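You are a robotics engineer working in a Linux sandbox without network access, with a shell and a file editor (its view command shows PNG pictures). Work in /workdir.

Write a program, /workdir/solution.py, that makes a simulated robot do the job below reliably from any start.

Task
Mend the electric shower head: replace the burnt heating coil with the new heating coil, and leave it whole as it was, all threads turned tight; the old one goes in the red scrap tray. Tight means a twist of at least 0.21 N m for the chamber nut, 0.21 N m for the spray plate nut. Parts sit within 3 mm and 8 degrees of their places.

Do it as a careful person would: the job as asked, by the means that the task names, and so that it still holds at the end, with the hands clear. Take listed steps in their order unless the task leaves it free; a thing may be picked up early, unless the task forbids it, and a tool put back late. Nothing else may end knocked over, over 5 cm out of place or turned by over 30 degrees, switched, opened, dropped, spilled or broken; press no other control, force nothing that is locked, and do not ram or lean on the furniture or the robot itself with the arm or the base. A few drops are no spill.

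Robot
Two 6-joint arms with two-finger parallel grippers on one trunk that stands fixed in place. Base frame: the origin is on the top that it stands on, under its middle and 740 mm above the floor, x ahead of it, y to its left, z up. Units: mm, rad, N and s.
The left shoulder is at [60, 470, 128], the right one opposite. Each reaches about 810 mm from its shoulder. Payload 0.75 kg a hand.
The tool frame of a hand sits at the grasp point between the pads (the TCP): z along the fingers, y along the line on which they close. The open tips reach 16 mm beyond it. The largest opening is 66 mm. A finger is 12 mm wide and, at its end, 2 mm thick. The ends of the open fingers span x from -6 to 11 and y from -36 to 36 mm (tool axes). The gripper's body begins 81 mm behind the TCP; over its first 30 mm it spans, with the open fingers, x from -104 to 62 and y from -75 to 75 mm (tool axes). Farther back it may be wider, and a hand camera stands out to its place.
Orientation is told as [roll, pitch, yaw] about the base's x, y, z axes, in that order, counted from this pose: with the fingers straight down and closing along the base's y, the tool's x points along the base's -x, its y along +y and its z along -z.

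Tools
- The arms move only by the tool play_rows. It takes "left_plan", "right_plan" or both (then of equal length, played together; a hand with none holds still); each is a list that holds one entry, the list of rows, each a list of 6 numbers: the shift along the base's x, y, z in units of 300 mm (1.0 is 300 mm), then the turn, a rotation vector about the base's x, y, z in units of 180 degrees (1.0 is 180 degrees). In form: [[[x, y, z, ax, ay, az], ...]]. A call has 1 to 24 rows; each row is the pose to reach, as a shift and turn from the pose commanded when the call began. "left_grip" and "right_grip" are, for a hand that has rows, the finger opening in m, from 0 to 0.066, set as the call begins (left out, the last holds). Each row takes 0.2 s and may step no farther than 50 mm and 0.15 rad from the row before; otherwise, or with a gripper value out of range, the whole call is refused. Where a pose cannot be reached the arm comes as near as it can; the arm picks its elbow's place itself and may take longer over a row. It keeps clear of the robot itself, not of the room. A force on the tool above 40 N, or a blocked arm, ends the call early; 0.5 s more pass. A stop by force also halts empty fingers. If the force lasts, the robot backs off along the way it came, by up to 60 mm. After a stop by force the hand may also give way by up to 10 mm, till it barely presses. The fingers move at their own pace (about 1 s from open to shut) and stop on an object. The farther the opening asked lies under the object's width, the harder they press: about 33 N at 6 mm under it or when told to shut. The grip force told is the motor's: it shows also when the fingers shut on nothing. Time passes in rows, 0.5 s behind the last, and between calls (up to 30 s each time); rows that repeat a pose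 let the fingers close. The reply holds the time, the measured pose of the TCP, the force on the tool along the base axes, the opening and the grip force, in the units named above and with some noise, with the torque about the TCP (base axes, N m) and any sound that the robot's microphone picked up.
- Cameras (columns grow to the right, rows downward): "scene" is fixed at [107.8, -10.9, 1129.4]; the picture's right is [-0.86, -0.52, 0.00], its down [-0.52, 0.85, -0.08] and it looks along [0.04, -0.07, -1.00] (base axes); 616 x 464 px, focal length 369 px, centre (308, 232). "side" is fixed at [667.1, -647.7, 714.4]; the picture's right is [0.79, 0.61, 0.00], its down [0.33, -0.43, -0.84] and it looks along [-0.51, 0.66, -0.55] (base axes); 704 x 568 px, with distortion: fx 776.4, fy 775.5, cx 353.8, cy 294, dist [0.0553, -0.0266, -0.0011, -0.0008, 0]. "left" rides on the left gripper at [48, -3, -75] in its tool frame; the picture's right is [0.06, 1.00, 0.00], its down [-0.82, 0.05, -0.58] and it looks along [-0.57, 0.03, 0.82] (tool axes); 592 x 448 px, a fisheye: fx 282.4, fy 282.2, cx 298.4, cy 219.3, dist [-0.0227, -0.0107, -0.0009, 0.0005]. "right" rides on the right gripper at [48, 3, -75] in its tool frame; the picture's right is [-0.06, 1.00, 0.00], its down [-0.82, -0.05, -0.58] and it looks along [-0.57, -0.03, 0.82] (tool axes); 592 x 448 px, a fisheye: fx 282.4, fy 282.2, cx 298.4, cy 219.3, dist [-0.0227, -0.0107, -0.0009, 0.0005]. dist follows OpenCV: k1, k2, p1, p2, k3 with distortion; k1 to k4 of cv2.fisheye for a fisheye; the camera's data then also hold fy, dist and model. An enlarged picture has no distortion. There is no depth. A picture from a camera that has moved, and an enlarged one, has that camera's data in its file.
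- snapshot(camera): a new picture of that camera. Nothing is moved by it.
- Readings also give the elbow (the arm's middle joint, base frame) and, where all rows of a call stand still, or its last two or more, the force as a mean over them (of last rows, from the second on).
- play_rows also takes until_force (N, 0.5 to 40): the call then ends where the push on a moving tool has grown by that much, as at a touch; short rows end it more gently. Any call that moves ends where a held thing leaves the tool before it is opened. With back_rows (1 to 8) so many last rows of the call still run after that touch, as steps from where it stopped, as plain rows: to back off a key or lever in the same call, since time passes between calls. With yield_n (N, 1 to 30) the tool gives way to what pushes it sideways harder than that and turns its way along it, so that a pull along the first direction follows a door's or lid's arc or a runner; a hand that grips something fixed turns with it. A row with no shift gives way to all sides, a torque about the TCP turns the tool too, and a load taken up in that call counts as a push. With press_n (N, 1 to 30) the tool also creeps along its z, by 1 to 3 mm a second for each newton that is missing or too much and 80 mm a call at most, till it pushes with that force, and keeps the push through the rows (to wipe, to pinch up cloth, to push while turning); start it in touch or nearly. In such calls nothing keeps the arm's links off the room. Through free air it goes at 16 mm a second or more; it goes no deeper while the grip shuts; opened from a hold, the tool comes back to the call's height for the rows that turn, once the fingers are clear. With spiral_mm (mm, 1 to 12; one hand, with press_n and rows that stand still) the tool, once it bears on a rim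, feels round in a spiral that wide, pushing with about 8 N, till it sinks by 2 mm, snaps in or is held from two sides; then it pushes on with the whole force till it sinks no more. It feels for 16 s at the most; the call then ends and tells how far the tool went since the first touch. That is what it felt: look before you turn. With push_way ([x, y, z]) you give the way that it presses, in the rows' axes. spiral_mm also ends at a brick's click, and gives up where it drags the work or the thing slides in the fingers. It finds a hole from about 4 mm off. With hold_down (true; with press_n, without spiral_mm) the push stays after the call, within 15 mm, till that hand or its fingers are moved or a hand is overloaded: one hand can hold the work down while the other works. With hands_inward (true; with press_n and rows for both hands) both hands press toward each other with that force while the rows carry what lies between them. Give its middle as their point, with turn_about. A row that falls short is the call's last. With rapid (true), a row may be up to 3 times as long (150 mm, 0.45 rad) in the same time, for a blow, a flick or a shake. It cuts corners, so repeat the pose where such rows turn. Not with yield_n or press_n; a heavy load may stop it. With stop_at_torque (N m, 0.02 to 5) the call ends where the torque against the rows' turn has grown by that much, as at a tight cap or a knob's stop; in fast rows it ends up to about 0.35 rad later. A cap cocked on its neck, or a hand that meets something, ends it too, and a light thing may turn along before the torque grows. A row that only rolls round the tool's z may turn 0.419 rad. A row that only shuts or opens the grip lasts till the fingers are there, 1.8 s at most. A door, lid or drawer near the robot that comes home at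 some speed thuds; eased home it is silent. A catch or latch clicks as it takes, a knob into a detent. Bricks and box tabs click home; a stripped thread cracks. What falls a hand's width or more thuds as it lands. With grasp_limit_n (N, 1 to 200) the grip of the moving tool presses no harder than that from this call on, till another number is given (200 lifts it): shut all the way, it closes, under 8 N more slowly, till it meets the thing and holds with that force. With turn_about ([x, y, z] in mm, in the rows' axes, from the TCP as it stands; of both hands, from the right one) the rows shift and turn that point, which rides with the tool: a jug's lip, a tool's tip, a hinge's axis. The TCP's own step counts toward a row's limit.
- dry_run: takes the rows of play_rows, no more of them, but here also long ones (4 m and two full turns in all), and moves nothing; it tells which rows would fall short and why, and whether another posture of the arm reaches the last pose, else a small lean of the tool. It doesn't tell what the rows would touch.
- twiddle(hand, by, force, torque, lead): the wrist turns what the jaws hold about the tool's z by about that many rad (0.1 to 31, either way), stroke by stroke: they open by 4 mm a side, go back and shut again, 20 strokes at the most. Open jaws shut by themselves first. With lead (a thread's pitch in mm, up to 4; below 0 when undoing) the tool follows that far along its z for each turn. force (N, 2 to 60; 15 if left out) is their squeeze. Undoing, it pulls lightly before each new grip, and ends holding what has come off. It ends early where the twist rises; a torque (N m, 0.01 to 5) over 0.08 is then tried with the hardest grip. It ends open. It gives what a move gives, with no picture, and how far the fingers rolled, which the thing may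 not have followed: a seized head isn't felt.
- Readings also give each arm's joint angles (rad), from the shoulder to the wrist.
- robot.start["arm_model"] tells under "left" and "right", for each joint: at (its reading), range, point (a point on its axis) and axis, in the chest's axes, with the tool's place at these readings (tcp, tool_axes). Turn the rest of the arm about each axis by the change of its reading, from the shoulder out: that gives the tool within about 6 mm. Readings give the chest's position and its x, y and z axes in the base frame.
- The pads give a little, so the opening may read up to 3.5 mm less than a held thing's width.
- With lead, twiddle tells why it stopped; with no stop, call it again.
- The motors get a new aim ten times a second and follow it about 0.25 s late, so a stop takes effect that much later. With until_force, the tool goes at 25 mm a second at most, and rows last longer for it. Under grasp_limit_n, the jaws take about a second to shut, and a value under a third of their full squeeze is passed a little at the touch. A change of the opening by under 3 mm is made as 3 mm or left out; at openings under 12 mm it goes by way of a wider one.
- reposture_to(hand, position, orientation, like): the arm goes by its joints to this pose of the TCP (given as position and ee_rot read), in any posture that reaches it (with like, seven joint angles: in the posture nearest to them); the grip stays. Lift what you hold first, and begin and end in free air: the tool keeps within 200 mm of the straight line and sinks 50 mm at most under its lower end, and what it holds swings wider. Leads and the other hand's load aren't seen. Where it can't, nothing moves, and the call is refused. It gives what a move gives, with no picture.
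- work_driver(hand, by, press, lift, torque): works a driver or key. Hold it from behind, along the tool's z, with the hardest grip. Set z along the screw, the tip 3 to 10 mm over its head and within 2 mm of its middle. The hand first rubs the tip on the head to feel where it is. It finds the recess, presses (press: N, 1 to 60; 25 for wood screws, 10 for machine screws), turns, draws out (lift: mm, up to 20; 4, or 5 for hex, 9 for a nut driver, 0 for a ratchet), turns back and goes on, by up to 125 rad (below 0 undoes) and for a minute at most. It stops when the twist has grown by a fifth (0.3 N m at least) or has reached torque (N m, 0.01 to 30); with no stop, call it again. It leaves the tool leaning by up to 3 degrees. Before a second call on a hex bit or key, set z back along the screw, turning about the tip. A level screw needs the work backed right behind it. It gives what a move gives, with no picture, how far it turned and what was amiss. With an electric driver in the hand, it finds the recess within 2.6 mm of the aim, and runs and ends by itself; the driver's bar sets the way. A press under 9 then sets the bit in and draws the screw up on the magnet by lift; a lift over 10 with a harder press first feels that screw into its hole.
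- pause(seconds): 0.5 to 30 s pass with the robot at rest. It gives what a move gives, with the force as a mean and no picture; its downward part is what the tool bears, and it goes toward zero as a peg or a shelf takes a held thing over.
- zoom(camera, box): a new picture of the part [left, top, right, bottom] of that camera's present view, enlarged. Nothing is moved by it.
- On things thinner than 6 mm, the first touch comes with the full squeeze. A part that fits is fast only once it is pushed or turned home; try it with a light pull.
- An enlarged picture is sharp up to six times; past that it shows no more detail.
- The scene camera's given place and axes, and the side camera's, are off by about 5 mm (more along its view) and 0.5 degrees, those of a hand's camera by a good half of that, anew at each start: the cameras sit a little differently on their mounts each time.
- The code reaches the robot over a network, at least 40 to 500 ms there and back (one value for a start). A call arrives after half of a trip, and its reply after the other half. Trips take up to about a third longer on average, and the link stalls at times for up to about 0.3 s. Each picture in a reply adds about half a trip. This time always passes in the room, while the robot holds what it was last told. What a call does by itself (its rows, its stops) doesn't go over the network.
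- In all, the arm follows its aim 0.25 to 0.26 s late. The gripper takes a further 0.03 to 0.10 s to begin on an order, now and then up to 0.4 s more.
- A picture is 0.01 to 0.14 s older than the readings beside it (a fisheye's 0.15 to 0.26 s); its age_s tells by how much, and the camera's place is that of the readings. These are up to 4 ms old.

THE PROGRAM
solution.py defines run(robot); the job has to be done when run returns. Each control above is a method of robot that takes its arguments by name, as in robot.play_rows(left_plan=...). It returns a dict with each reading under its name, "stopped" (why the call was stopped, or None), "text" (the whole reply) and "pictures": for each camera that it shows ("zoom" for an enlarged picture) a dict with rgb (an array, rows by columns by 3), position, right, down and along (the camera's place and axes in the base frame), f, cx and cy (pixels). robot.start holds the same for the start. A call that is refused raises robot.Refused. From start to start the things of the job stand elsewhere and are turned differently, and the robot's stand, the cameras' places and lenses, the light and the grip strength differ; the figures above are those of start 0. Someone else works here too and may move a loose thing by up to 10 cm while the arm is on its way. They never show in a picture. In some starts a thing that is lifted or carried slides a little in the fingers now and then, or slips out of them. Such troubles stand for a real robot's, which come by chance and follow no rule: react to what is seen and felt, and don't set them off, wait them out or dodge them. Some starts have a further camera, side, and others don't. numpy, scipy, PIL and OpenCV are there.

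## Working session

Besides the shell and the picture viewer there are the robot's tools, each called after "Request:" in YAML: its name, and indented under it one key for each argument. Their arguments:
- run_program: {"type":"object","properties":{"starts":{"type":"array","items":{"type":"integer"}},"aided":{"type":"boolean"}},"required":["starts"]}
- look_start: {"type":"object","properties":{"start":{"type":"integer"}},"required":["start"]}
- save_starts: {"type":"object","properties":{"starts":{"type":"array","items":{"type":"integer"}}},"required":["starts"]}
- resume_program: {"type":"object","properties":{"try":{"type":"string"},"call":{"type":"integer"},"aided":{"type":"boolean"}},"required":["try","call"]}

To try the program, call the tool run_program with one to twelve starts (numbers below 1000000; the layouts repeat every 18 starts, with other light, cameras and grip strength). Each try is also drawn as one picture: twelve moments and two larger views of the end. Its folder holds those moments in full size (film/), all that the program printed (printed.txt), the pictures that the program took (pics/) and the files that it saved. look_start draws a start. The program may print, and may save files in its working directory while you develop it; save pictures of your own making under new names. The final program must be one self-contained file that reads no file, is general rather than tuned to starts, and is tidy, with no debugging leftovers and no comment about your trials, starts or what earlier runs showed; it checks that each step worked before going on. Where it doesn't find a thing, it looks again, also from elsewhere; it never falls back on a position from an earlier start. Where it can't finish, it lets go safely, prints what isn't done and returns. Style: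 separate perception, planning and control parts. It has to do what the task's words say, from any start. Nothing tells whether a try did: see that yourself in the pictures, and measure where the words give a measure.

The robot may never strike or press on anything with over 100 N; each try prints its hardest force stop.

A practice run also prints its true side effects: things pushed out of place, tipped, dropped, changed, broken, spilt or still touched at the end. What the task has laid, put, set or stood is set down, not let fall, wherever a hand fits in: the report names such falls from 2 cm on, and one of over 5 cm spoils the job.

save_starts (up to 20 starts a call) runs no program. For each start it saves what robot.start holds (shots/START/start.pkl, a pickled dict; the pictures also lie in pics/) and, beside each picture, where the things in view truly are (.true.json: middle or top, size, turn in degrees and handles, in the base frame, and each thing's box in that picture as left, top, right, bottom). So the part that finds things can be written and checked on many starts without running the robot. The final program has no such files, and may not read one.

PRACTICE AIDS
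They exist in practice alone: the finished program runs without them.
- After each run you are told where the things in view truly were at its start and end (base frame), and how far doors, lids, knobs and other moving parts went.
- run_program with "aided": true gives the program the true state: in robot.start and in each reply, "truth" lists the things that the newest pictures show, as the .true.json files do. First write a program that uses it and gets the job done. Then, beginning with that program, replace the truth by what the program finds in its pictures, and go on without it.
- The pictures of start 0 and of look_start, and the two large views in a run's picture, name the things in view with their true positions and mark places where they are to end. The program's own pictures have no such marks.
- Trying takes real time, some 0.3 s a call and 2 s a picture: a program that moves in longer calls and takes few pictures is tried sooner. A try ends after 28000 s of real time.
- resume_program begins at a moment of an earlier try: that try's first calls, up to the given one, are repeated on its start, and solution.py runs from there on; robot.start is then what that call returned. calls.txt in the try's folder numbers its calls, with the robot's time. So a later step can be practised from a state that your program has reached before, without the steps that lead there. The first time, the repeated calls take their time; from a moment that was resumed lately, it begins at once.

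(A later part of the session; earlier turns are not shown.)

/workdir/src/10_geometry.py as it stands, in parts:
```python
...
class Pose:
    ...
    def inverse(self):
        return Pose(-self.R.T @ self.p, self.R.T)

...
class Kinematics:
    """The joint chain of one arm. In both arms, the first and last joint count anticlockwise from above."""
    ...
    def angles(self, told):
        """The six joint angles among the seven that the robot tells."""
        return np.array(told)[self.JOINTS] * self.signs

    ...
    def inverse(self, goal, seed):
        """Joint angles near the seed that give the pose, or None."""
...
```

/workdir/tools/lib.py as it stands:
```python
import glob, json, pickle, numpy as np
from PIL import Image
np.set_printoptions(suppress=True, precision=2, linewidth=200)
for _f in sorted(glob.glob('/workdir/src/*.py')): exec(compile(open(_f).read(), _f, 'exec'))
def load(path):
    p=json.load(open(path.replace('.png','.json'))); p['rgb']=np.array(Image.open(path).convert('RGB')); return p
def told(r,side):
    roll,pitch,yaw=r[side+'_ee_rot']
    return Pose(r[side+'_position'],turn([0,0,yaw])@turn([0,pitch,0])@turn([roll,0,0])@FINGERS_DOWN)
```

View /workdir/v/a.png

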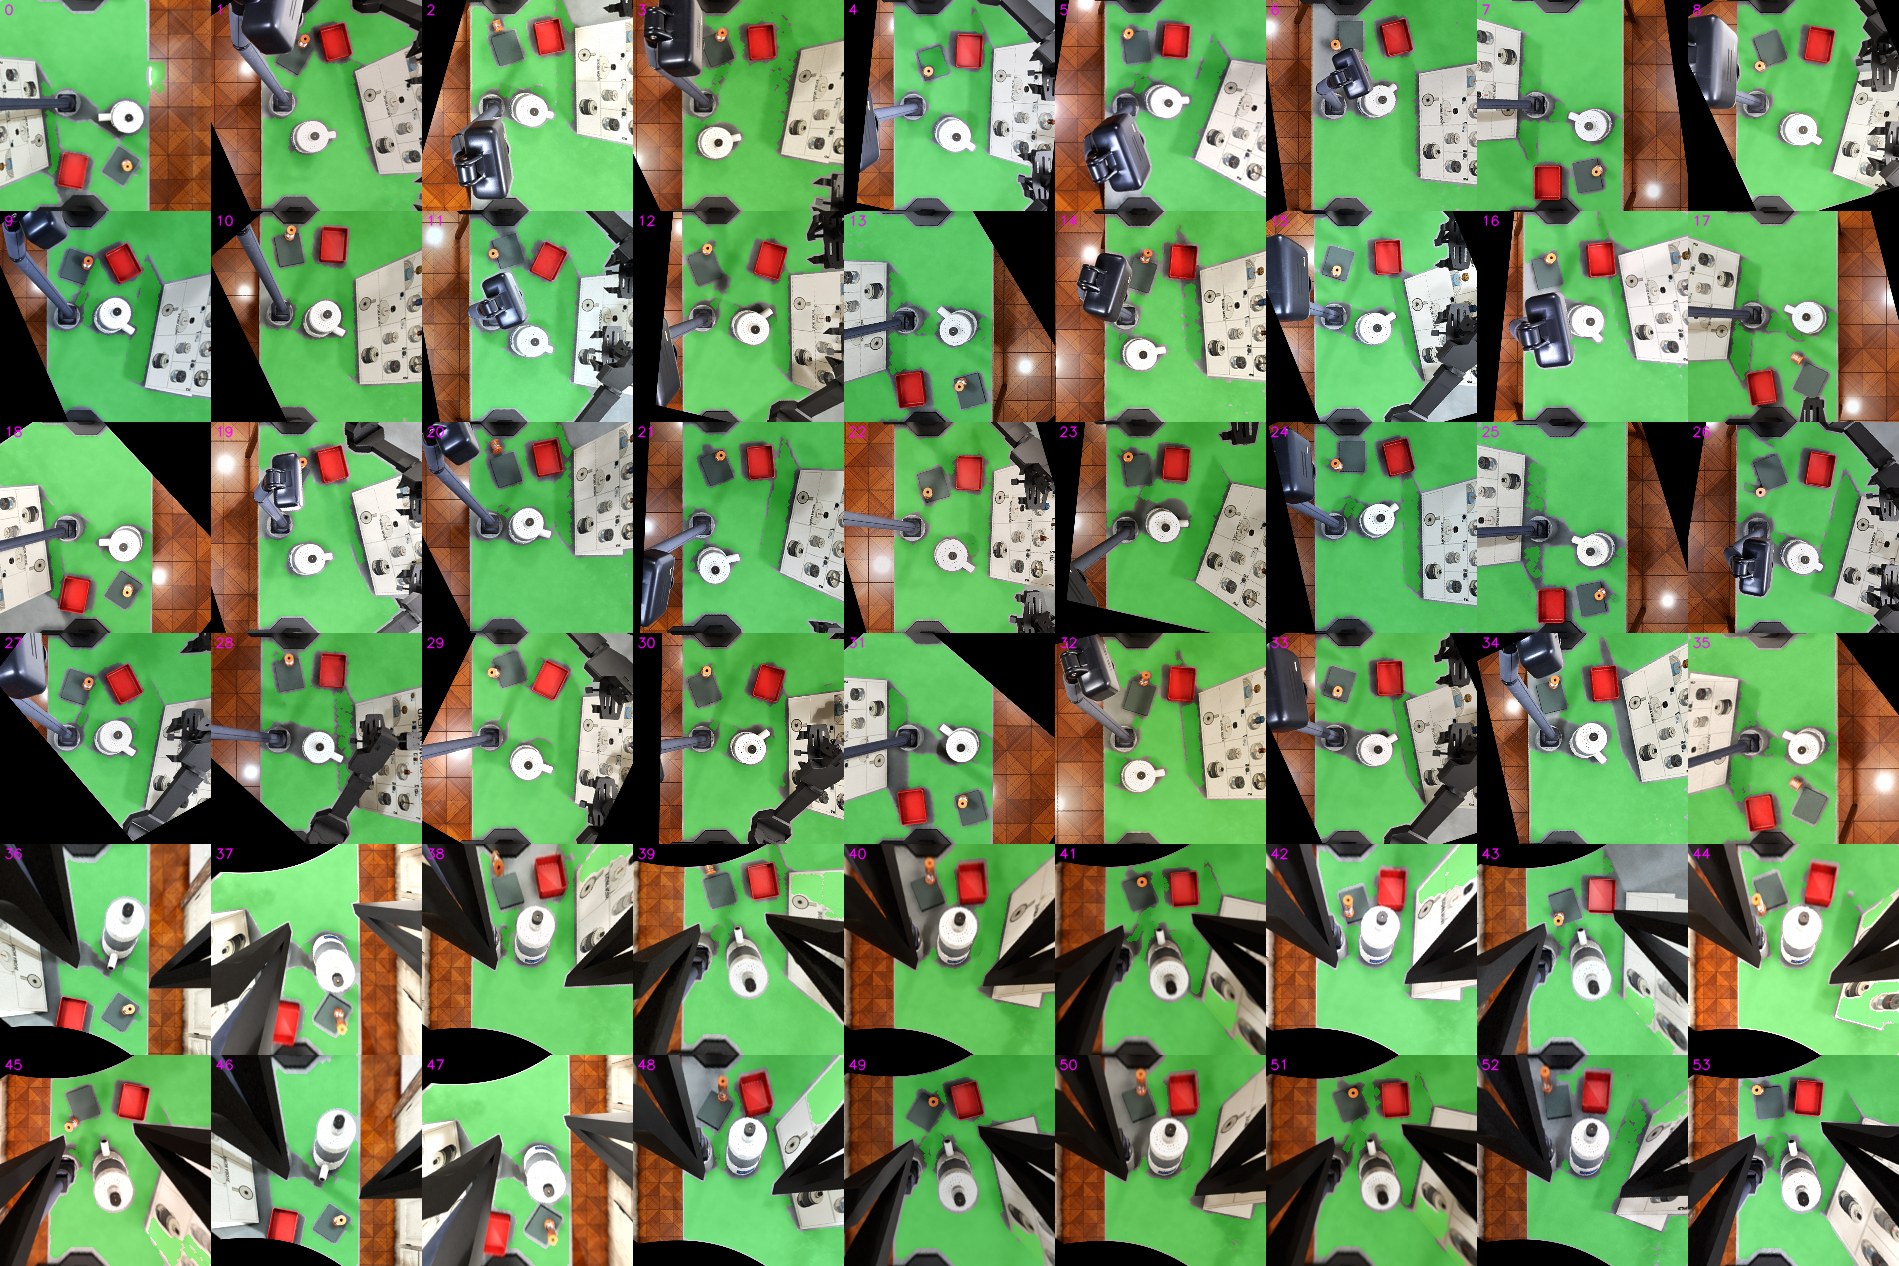

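```bash
cd /workdir; python3 -c "
exec(open('tools/data.py').read())
L=pickle.load(open('runs/024_start3/log.pkl','rb')); K=Kinematics(L['start']['arm_model']['left'],np.array([0,0,128.]))
prev=None
for n,name,kw,rep in L['log']:
    if name!='play_rows': continue
    q=K.inverse(told(rep,'left'),K.angles(rep['left_joint angles'])); p=np.array(rep['left_position'])
    if (633<=n<=652 or 617<=n<=625 or 546<=n<=552) and 'left_plan' in kw:
        r=np.array(kw['left_plan'][0]); print(n,len(r),'cmd',r[-1,:3]*300,(r[-1,3:]*np.pi*1000).round(),'moved',p-prev[0],'dq',((q-prev[1])*1000).round(),'F',np.array(rep['left_force']).round())
    prev=(p,q)
    if n in(548,443): print([l for l in rep['text'].split('\n') if 'stop' in l],rep['stopped'])
import io
class U(pickle.Unpickler):
    def persistent_load(s,i): return globals().get(i[4:]) if i.startswith('cls') else None
for f in sorted(glob.glob('runs/024_start3/state*'))[::2]+['runs/024_start3/state_0739_on.pkl']:
    o=U(open(f,'rb')).load()[2]; print(f[-15:],(o[0].slack*1000).round().ravel(),(o[1].slack*1000).round().ravel())
"
```

```text
['stops so far: 1, the hardest at 41 N', 'stopped in row 3 (right hand): the force on the tool passed its limit at 41 N (the readings are from after the stop); the commanded pose is now the measured one'] stopped in row 3 (right hand): the force on the tool passed its limit at 41 N (the readings are from after the stop); the commanded pose is now the measured one
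546 1 cmd [0. 0. 0.] [0. 0. 0.] moved [ 0.4 -0.1  0.1] dq [ 1. -1.  1. -1. -2. -1.] F [ 1. -2.  0.]
547 2 cmd [0. 0. 0.] [0. 0. 0.] moved [0. 0. 0.] dq [0. 0. 0. 0. 0. 0.] F [ 1. -3.  0.]
548 14 cmd [-0.06 -0.03 -0.  ] [-26.  18. 682.] moved [1.9 1.1 0.4] dq [    3.     1.    -3.     3.     8. -3979.] F [1. 3. 1.]
['stops so far: 1, the hardest at 41 N', 'stopped in row 12 (left hand): the torque grew by the amount asked; the commanded pose is now the measured one'] stopped in row 12 (left hand): the torque grew by the amount asked; the commanded pose is now the measured one
549 1 cmd [0. 0. 0.] [0. 0. 0.] moved [ 0.2 -1.7 -0.3] dq [  0.  -1.   3.  -1. -13.   2.] F [ 2. -6.  2.]
550 8 cmd [0.16 0.06 0.01] [ -89.   18. 2182.] moved [-2.4  1.9  1.7] dq [  -9.    4.  -13.   12.   29. 2194.] F [-1.  5. -0.]
551 5 cmd [-1.84  0.31 -2.83] [-0. -0.  0.] moved [ 0.1 -0.9 -0.3] dq [ 0.  0.  0. -0. -5.  3.] F [0. 1. 2.]
552 5 cmd [ 0.44 -0.47 -3.42] [-0.  0. -0.] moved [ 0.3 -1.2 -1.8] dq [ -0.   2.   2.   1. -10.  -1.] F [ 1. -0.  3.]
618 10 cmd [  1.24  -0.89 -46.93] [ 2. 12.  7.] moved [  2.1  -2.3 -46.6] dq [   2.  143.   62.    3. -196.   12.] F [-1. -0.  3.]
619 5 cmd [-1.01  1.06  2.29] [-0. -0. -0.] moved [-1.5  1.7 -1.5] dq [ 0.  1.  6.  0. -2.  0.] F [ 3. -3. -1.]
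620 5 cmd [ 3.28 -3.39  2.74] [ 0. -0.  0.] moved [ 0.5 -0.4  1.9] dq [ 0.  0. -9. -0. 16. -1.] F [-1.  3. -1.]
621 5 cmd [-2.61  2.88 -3.35] [ 0. -0.  0.] moved [-0.5  0.6 -1.1] dq [ 0. -2.  7.  0. -9.  0.] F [ 3. -3. -1.]
622 5 cmd [ 3.2  -3.52  1.74] [0. 0. 0.] moved [ 1.  -1.6  0.6] dq [ 1.  3. -6. -4.  1. -6.] F [-3.  3.  1.]
623 5 cmd [-2.84  3.09 -1.29] [ 0. -0.  0.] moved [0.1 0.  0. ] dq [ 0.  0. -0. -0.  0. -0.] F [ 1. -1.  0.]
624 5 cmd [-0.98  0.91  1.51] [-0. -0. -0.] moved [-0.9  1.1 -0.6] dq [ 1. -0.  3. -1.  1. -2.] F [ 4. -4. -2.]
625 1 cmd [0. 0. 0.] [0. 0. 0.] moved [-0.3  0.4  0.4] dq [-2. -3.  1.  3.  2.  3.] F [ 1. -1. -0.]
633 6 cmd [ -0.51   2.11 -11.31] [-10.  -2.  -1.] moved [  1.2  -1.3 -11.9] dq [  4.   4.  34.  -4. -44. -10.] F [ 2. -5.  3.]
635 6 cmd [-0.53 -0.4  -5.43] [-11. -21. -13.] moved [ 0.8 -0.9 -8.3] dq [ -7.  -1.  29.  19. -38.   0.] F [ 2. -7.  2.]
636 5 cmd [-1.17 -0.22  3.69] [-0.  0.  0.] moved [-0.3  1.1  0.3] dq [-1.  2. -4.  1. 10.  1.] F [-1.  2. -3.]
637 5 cmd [-1.17 -0.2   1.42] [-0.  0.  0.] moved [-1.   0.5  1.1] dq [-2. -2. -0. -1.  4. -3.] F [-1.  3. -4.]
638 5 cmd [-0.12 -0.03 -0.89] [ 0.  0. -0.] moved [ 0.  -0.2  0.3] dq [-0. -1.  1.  0. -2.  0.] F [-0. -2. -0.]
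639 5 cmd [ -0.22  -0.08 -11.3 ] [-0. -0. -0.] moved [-0.4 -1.  -4.7] dq [ -1.  -4.  22.  -1. -31.   2.] F [ 2. -7.  8.]
640 6 cmd [ 2.82 -0.56 21.71] [-17.  -1.   8.] moved [ 1.7  0.3 10.4] dq [  2.  -1. -33.   3.  37.  -0.] F [-1.  0. -4.]
641 6 cmd [-4.78  0.71 -8.68] [ 2.  5. -3.] moved [-2.8 -0.7 -3.5] dq [ -6.   0.  12.  -1. -13.   8.] F [  2. -10.   2.]
642 5 cmd [2.21 0.56 0.94] [-0. -0.  0.] moved [-0.1  0.2 -0.4] dq [-0. -1.  2.  0. -2.  0.] F [ 3. -9.  2.]
643 5 cmd [ 0.75  0.2  -0.05] [-0. -0.  0.] moved [ 0.7  0.2 -0.1] dq [ 2. -0.  1. -0. -0. -2.] F [ 2. -9.  1.]
644 5 cmd [-0.37 -0.07 -0.01] [-0. -0.  0.] moved [ 0.   0.3 -0.5] dq [ 0. -1.  3.  0. -2. -0.] F [ 3. -9.  2.]
645 5 cmd [  0.02  -0.02 -11.28] [-0. -0. -0.] moved [-0.2 -0.3 -6.2] dq [ -0.  -2.  24.  -1. -29.   0.] F [ 2. -7.  6.]
646 6 cmd [ 0.79 -1.41 19.81] [-5.  2. -3.] moved [ 1.8 -0.8 15. ] dq [  5.   0. -51.  -3.  51.  -6.] F [-1.  3. -3.]
647 6 cmd [ -4.09   0.88 -10.41] [ 8. -2. -1.] moved [-1.9  0.8 -7.1] dq [ -4.  -1.  25.  -0. -22.  -1.] F [ 1. -7.  3.]
648 5 cmd [-1.24 -0.23 -0.45] [-0. -0.  0.] moved [-1.1 -0.2 -0.8] dq [-2.  0.  3.  0. -3.  0.] F [ 2. -6.  3.]
649 5 cmd [-0.15 -0.09 -0.08] [-0.  0. -0.] moved [-1.4  0.2 -0.3] dq [-2. -0.  2. -1.  0.  1.] F [ 1. -6.  2.]
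650 5 cmd [ 2.96  0.69 -0.25] [-0. -0.  0.] moved [ 0.6  0.3 -0.3] dq [ 1. -1.  2. -0. -1. -1.] F [ 2. -8.  2.]
651 5 cmd [  0.53   0.11 -10.96] [-0.  0. -0.] moved [ 0.3  1.3 -9.7] dq [  1.  -0.  33.   0. -33.  -0.] F [ 2. -7.  2.]
652 7 cmd [-1.95 -2.31 18.53] [ 1. -2.  6.] moved [-1.7 -0.3 13. ] dq [ -6.  -2. -41.   4.  48.  12.] F [-1.  2. -4.]Traceback (most recent call last):
  File "<string>", line 16, in <module>
    o=U(open(f,'rb')).load()[2]; print(f[-15:],(o[0].slack*1000).round().ravel(),(o[1].slack*1000).round().ravel())
      ~~~~~~~~~~~~~~~~~~~~^^
_pickle.UnpicklingError: NEWOBJ class argument must be a type, not NoneType
```

```bash
cd /workdir && ls -la && ls -la src exp tools old old/* && wc -l src/* exp/*
```

```text
total 92
drwxr-xr-x 11 agent agent  4096 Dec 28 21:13 .
drwxr-xr-x 22 root  root   4096 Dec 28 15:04 ..
-rwxr-xr-x  1 agent agent   368 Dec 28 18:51 build.sh
drwxr-xr-x  2 agent agent  4096 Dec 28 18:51 exp
drwxr-xr-x  4 agent agent  4096 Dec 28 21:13 old
drwxr-xr-x  2 agent agent  4096 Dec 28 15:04 pics
drwxr-xr-x 53 agent agent  4096 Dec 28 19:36 runs
drwxr-xr-x 38 agent agent  4096 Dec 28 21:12 shots
-rw-r--r--  1 agent agent 43946 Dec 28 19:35 solution.py
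drwxr-xr-x  2 agent agent  4096 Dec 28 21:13 src
drwxr-xr-x  3 agent agent  4096 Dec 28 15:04 start0
drwxr-xr-x  2 agent agent  4096 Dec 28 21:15 tools
drwxr-xr-x  2 agent agent  4096 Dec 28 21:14 v
exp:
total 88
drwxr-xr-x  2 agent agent 4096 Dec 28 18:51 .
drwxr-xr-x 11 agent agent 4096 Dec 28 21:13 ..
-rw-r--r--  1 agent agent 2523 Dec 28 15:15 base.py
-rw-r--r--  1 agent agent 3062 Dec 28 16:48 common.py
-rw-r--r--  1 agent agent 3099 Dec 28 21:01 dev.py
-rw-r--r--  1 agent agent  771 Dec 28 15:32 e1.py
-rw-r--r--  1 agent agent  823 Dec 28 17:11 e10.py
-rw-r--r--  1 agent agent 3137 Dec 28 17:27 e11.py
-rw-r--r--  1 agent agent 1623 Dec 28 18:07 e12.py
-rw-r--r--  1 agent agent  813 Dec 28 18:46 e13.py
-rw-r--r--  1 agent agent 3265 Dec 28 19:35 e14.py
-rw-r--r--  1 agent agent 1043 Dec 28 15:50 e2.py
-rw-r--r--  1 agent agent 1371 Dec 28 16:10 e3.py
-rw-r--r--  1 agent agent 1149 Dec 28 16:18 e4.py
-rw-r--r--  1 agent agent  715 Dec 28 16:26 e5.py
-rw-r--r--  1 agent agent 1414 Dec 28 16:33 e6.py
-rw-r--r--  1 agent agent  791 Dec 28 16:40 e7.py
-rw-r--r--  1 agent agent 1273 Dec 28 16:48 e8.py
-rw-r--r--  1 agent agent 1840 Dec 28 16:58 e9.py
-rw-r--r--  1 agent agent 9341 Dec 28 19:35 flow.py

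old:
total 16
drwxr-xr-x  4 agent agent 4096 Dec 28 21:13 .
drwxr-xr-x 11 agent agent 4096 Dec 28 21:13 ..
drwxr-xr-x  2 agent agent 4096 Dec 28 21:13 exp_024
drwxr-xr-x  2 agent agent 4096 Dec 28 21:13 src_024

old/exp_024:
total 88
drwxr-xr-x 2 agent agent 4096 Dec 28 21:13 .
drwxr-xr-x 4 agent agent 4096 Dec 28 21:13 ..
-rw-r--r-- 1 agent agent 2523 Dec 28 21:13 base.py
-rw-r--r-- 1 agent agent 3062 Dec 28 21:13 common.py
-rw-r--r-- 1 agent agent 3099 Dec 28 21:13 dev.py
-rw-r--r-- 1 agent agent  771 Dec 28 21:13 e1.py
-rw-r--r-- 1 agent agent  823 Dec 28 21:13 e10.py
-rw-r--r-- 1 agent agent 3137 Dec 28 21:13 e11.py
-rw-r--r-- 1 agent agent 1623 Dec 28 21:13 e12.py
-rw-r--r-- 1 agent agent  813 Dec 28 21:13 e13.py
-rw-r--r-- 1 agent agent 3265 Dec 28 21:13 e14.py
-rw-r--r-- 1 agent agent 1043 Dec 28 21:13 e2.py
-rw-r--r-- 1 agent agent 1371 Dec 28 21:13 e3.py
-rw-r--r-- 1 agent agent 1149 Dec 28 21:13 e4.py
-rw-r--r-- 1 agent agent  715 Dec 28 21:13 e5.py
-rw-r--r-- 1 agent agent 1414 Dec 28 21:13 e6.py
-rw-r--r-- 1 agent agent  791 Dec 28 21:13 e7.py
-rw-r--r-- 1 agent agent 1273 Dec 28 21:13 e8.py
-rw-r--r-- 1 agent agent 1840 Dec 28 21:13 e9.py
-rw-r--r-- 1 agent agent 9341 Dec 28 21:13 flow.py

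old/src_024:
total 40
drwxr-xr-x 2 agent agent  4096 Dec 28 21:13 .
drwxr-xr-x 4 agent agent  4096 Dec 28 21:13 ..
-rw-r--r-- 1 agent agent  8427 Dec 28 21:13 10_geometry.py
-rw-r--r-- 1 agent agent  5405 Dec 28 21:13 20_holes.py
-rw-r--r-- 1 agent agent 11363 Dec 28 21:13 50_arm.py

src:
total 52
drwxr-xr-x  2 agent agent  4096 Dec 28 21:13 .
drwxr-xr-x 11 agent agent  4096 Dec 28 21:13 ..
-rw-r--r--  1 agent agent  9280 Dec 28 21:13 10_geometry.py
-rw-r--r--  1 agent agent  2216 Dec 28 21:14 15_parts.py
-rw-r--r--  1 agent agent 15715 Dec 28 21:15 20_perception.py
-rw-r--r--  1 agent agent 11363 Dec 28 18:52 50_arm.py

tools:
total 64
drwxr-xr-x  2 agent agent 4096 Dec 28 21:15 .
drwxr-xr-x 11 agent agent 4096 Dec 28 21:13 ..
-rw-r--r--  1 agent agent  438 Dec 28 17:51 aimat.py
-rw-r--r--  1 agent agent 2418 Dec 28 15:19 cam.py
-rw-r--r--  1 agent agent 1530 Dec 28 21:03 data.py
-rw-r--r--  1 agent agent 1140 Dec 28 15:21 kin.py
-rw-r--r--  1 agent agent  503 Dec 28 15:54 lib.py
-rw-r--r--  1 agent agent  643 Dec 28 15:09 mont.py
-rw-r--r--  1 agent agent 1943 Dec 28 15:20 plate.py
-rw-r--r--  1 agent agent  286 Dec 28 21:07 prof.py
-rw-r--r--  1 agent agent  362 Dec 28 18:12 shots.py
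-rw-r--r--  1 agent agent 1619 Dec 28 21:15 t_coil.py
-rw-r--r--  1 agent agent 2153 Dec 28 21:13 t_parts.py
-rw-r--r--  1 agent agent 1480 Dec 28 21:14 t_reg.py
-rw-r--r--  1 agent agent 1529 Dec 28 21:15 t_wide.py
-rwxr-xr-x  1 agent agent  370 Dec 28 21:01 tr.sh
  244 src/10_geometry.py
   49 src/15_parts.py
  299 src/20_perception.py
  224 src/50_arm.py
   42 exp/base.py
   57 exp/common.py
   63 exp/dev.py
   17 exp/e1.py
   14 exp/e10.py
   54 exp/e11.py
   26 exp/e12.py
   16 exp/e13.py
   43 exp/e14.py
   20 exp/e2.py
   30 exp/e3.py
   23 exp/e4.py
   15 exp/e5.py
   29 exp/e6.py
   20 exp/e7.py
   24 exp/e8.py
   26 exp/e9.py
  136 exp/flow.py
 1471 total
```

```bash
cd /workdir && cat src/00* src/10_geometry.py src/15_parts.py; cat build.sh
```

```text
from dataclasses import dataclass

import cv2
import numpy as np
from scipy import ndimage, signal
from scipy.optimize import least_squares
from scipy.spatial import cKDTree

# =============================================================================
# Geometry (mm, rad; base frame unless told otherwise)
# =============================================================================

UP = np.array([0.0, 0.0, 1.0])
FINGERS_DOWN = np.diag([-1.0, 1.0, -1.0])


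class Trouble(Exception):
    """A step has failed in a way that its caller has to deal with."""


def norm(v):
    return float(np.linalg.norm(v))


def radii(points):
    return np.hypot(points[..., 0], points[..., 1])


def unit(v):
    return np.asarray(v, float) / max(norm(v), 1e-12)


def wrap(angle, period=2 * np.pi):
    return (angle + period / 2) % period - period / 2


def at_height(xy, z):
    return np.array([xy[0], xy[1], z], float)


def heading(angle):
    return np.array([np.cos(angle), np.sin(angle), 0.0])


def bearing(v):
    return float(np.arctan2(v[1], v[0]))


def turn(vector):
    """Rotation matrix of a rotation vector."""
    return cv2.Rodrigues(np.array(vector, float))[0]


def turn_vector(matrix):
    """Rotation vector of a rotation matrix."""
    skew = np.array([matrix[2, 1] - matrix[1, 2], matrix[0, 2] - matrix[2, 0], matrix[1, 0] - matrix[0, 1]]) / 2
    angle = np.arctan2(norm(skew), (np.trace(matrix) - 1) / 2)
    return unit(skew) * angle if angle < 3 else cv2.Rodrigues(matrix)[0].ravel()


def turn_onto(a, b):
    """The least rotation that takes direction a to direction b."""
    return turn(unit(np.cross(a, b)) * angle_between(a, b))


def angle_between(a, b):
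    return float(np.arctan2(norm(np.cross(a, b)), np.dot(a, b)))


def orthonormal(matrix):
    u, _, v = np.linalg.svd(np.array(matrix, float))
    return u @ v


class Pose:
    """A rigid placement: origin p and axes R (as columns)."""

    def __init__(self, p, R=np.eye(3)):
        self.p, self.R = np.array(p, float), np.array(R, float)

    def __mul__(self, other):
        return Pose(self.R @ other.p + self.p, self.R @ other.R)

    def inverse(self):
        return Pose(-self.R.T @ self.p, self.R.T)

    def apply(self, points):
        return np.asarray(points) @ self.R.T + self.p

    def shifted(self, shift):
        return Pose(self.p + shift, self.R)

    def varied(self, change):
        """Shifted by the first three numbers, and turned in place by the rotation vector that follows."""
        return Pose(self.p + change[:3], turn([*change[3:], 0][:3]) @ self.R)

    def towards(self, other, share):
        swing = turn_vector(other.R @ self.R.T)
        return Pose(self.p + share * (other.p - self.p), turn(share * swing) @ self.R)

    @property
    def axis(self):
        return self.R[:, 2]

    @property
    def tilt(self):
        return angle_between(self.axis, UP)


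def circle(radius, z=0.0, count=48):
    return np.array([at_height(radius * heading(2 * np.pi * k / count), z) for k in range(count)])


def tool_axes(yaw, pitch=0.0, roll=0.0):
    """Tool axes: turned by yaw from fingers-down, fingers raised forward by pitch, rolled about them."""
    return turn(UP * yaw) @ turn([0, -pitch, 0]) @ FINGERS_DOWN @ turn(UP * roll)


class Kinematics:
    """The joint chain of one arm. In both arms, the first and last joint count anticlockwise from above."""

    JOINTS = [0, 1, 3, 4, 5, 6]

    def __init__(self, model, chest):
        self.home = Pose(np.array(model["tcp"]) + chest, orthonormal(model["tool_axes"]).T)
        self.points = np.array(model["point"])[self.JOINTS] + chest
        axes = np.array([unit(a) for a in np.array(model["axis"])[self.JOINTS]])
        forearm = self.points[4] - self.points[3]
        self.signs = np.sign([axes[0] @ UP, 1, 1, axes[3] @ forearm, 1, -axes[5] @ self.home.axis])
        self.axes = axes * self.signs[:, None]
        self.zero = self.angles(model["at"])
        self.limits = np.sort(np.array(model["range"])[self.JOINTS] * self.signs[:, None])

    def angles(self, told):
        """The six joint angles among the seven that the robot tells."""
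        return np.array(told)[self.JOINTS] * self.signs

    def chain(self, q):
        """The tool's pose, and each joint's point and axis."""
        R, t = np.eye(3), np.zeros(3)
        points, axes = np.empty((6, 3)), np.empty((6, 3))
        for i in range(6):
            points[i], axes[i] = R @ self.points[i] + t, R @ self.axes[i]
            R = R @ turn(self.axes[i] * (q[i] - self.zero[i]))
            t = points[i] - R @ self.points[i]
        return Pose(t, R) * self.home, points, axes

    def forward(self, q):
        return self.chain(q)[0]

    def jacobian(self, q):
        pose, points, axes = self.chain(q)
        return pose, np.vstack([np.cross(axes, pose.p - points).T, axes.T])

    def inverse(self, goal, seed):
        """Joint angles near the seed that give the pose, or None."""
        q = np.array(seed, float)
        weights = np.array([1, 1, 1, 300, 300, 300.0])
        for _ in range(60):
            pose, jacobian = self.jacobian(q)
            error = np.r_[goal.p - pose.p, turn_vector(goal.R @ pose.R.T)] * weights
            if np.abs(error).max() < 1e-3:
                return q
            jacobian = jacobian * weights[:, None]
            step = np.linalg.solve(jacobian.T @ jacobian + np.eye(6), jacobian.T @ error)
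            q += step / max(1.0, np.abs(step).max() / 0.4)
            q[2] = max(q[2], 0.2)
        return None

    def allows(self, q, margin=0.06):
        """Whether the joints are within their ranges and the elbow is clearly bent."""
        return (q is not None and q[2] > 0.25 + margin
                and bool(np.all((q > self.limits[:, 0] + margin) & (q < self.limits[:, 1] - margin))))


class View:
    """A picture with its lens and the camera's pose (x right, y down, z along the view)."""

    def __init__(self, picture):
        self.rgb = np.ascontiguousarray(picture["rgb"], np.uint8)
        self.pose = Pose(picture["position"], orthonormal([picture["right"], picture["down"], picture["along"]]).T)
        self.focal = np.array([picture["f"], picture.get("fy", picture["f"])], float)
        self.centre = np.array([picture["cx"], picture["cy"]], float) - 0.5
        self.model = picture.get("model")
        self.dist = np.array(picture.get("dist", []), float)
        self.size = np.array(self.rgb.shape[1::-1])
        self.tool = None  # for a hand's camera: the tool's true pose

    def _fisheye_gain(self, theta):
        return 1 + sum(k * theta ** (2 * i + 2) for i, k in enumerate(self.dist))

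    def project_local(self, points):
        points = np.asarray(points, float)
        if self.model == "fisheye":
            radius = np.hypot(points[..., :1], points[..., 1:2]) + 1e-12
            theta = np.arctan2(radius, points[..., 2:])
            flat = points[..., :2] * theta * self._fisheye_gain(np.minimum(theta, 1.4)) / radius
        else:
            flat = points[..., :2] / np.maximum(points[..., 2:], 1e-3)
            if self.dist.size:
                square = np.minimum((flat ** 2).sum(-1, keepdims=True), 1.0)
                flat = flat * (1 + self.dist[0] * square + self.dist[1] * square ** 2)
        return flat * self.focal + self.centre

    def project(self, points):
        return self.project_local((np.asarray(points, float) - self.pose.p) @ self.pose.R)

    def rays(self, pixels):
        flat = (np.asarray(pixels, float) - self.centre) / self.focal
        radius = np.linalg.norm(flat, axis=-1, keepdims=True) + 1e-12
        if self.model == "fisheye":
            theta = radius
            for _ in range(6):
                theta = radius / self._fisheye_gain(theta)
        else:
            gain = 1 + self.dist[0] * radius ** 2 + self.dist[1] * radius ** 4 if self.dist.size else 1
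            theta = np.arctan(radius / gain)
        return np.concatenate([flat * np.sin(theta) / radius, np.cos(theta)], -1) @ self.pose.R.T

    def on_plane(self, rays, plane, z=0.0):
        """Where rays meet the level z of a pose, in that pose's axes."""
        origin, rays = plane.inverse().apply(self.pose.p), rays @ plane.R
        return origin + rays * (z - origin[2]) / np.minimum(rays[..., 2:], -1e-3)

    def sample(self, image, points):
        """An image of this view at a table of points; zero outside the picture."""
        pixels = self.project(points).astype(np.float32)
        return cv2.remap(image, pixels[..., 0], pixels[..., 1], cv2.INTER_LINEAR)

    def shows(self, pixels, margin=2):
        return np.all((pixels >= margin) & (pixels <= self.size - 1 - margin), axis=-1)

    def scale_at(self, point):
        """Pixels per mm at a point."""
        ray = np.asarray(point) - self.pose.p
        across = unit(np.cross(ray, self.pose.R[:, 1]))
        return norm(self.project(point + across) - self.project(point))

    def box_round(self, centre, radius):
        """The part of the picture that holds a ball, as zoom takes it."""
        pixel, half = self.project(centre), radius * self.scale_at(centre)
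        low = np.clip(pixel - half, 0, self.size - 20)
        high = np.clip(pixel + half, low + 19, self.size - 1)
        return [float(v) for v in (*low, *high)]


# =============================================================================
# The shower head. A part's pose is that of the middle of its top face, with z up.
# =============================================================================

@dataclass(frozen=True)
class Holes:
    """Rings of holes in a face that lies some way under a part's top."""
    rings: tuple
    counts: tuple
    width: float
    under_top: float

    @property
    def points(self):
        return np.vstack([circle(radius, -self.under_top, count) for radius, count in zip(self.rings, self.counts)])


@dataclass(frozen=True)
class Part:
    name: str
    radius: float  # at its widest
    height: float
    top: float  # height of its top in the whole head
    width: float = 0.0  # between the fingers
    hold: float = 0.0  # the TCP's height over its top
    squeeze: float = 20.0
    mouth: float = 0.0  # how far under its top the stud enters
    edges: tuple = ()  # radius and height of each circle that is seen from above
    colour: str = ""
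    holes: Holes = None


BODY = Part("body", 60, 52, 52, edges=((60.1, 0),))
OLD_COIL = Part("burnt coil", 19, 40, 65, 32, 7, 20, 40, ((16.9, -0.8),), "brown")
NEW_COIL = Part("new coil", 19, 40, 65, 32, 7, 20, 40, ((16.9, -0.8), (5.5, -1)), "orange")
CHAMBER = Part("chamber", 25, 50, 72, 48, 2, 20, 3, ((24.4, -1.4), (5.5, -1)), "blue")
CHAMBER_NUT = Part("chamber nut", 16, 11.5, 83.5, 30, 7, 25, 11.5, ((15.65, -0.8), (5.3, -0.7)), "brass")
BOWL = Part("spreader bowl", 55, 55, 101, 27, 6.5, 25, 14, holes=Holes((34.0,), (12,), 9, 13))
PLATE = Part("spray plate", 55, 26, 116, 38, 7.5, 25, 14, holes=Holes((27.05, 35.33, 43.65), (20, 28, 36), 2.2, 11))
PLATE_NUT = Part("spray plate nut", 15, 14, 130, 28, 5, 25, 14, ((14.65, -0.8), (3.4, -0.7)), "black")
COVERS = (PLATE_NUT, PLATE, BOWL, CHAMBER_NUT, CHAMBER)  # in the order that they come off

COIL_FLANGES = np.vstack([circle(radius, z, 32) for radius, z in ((16.7, -0.3), (16.7, -4), (19, -36), (19, -39.7))])
STUD_TIP, STUD_STEP = 128.0, 83.0
STUD_END = np.vstack([circle(2.1, 0, 24), circle(3, -1.3, 24), circle(3, -8, 24)])
PIPE_HEIGHT, PIPE_RADIUS, PIPE_END = 30.0, 13.0, 106.0
TRAY_HEIGHT, TRAY_FLOOR = 25.0, 4.0
#!/bin/bash
# usage: build.sh experiment.py [state.pkl]
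cd /workdir; cat src/*.py exp/dev.py exp/common.py exp/flow.py "$1" > solution.py
if [ -n "$2" ]; then python3 -c "
import sys,zlib,base64
print('STATE_B64 = %r' % base64.b64encode(zlib.compress(open('$2','rb').read())).decode())" >> solution.py; fi
python3 -c "import ast;ast.parse(open('solution.py').read())"cat: 'src/00*': No such file or directory
```

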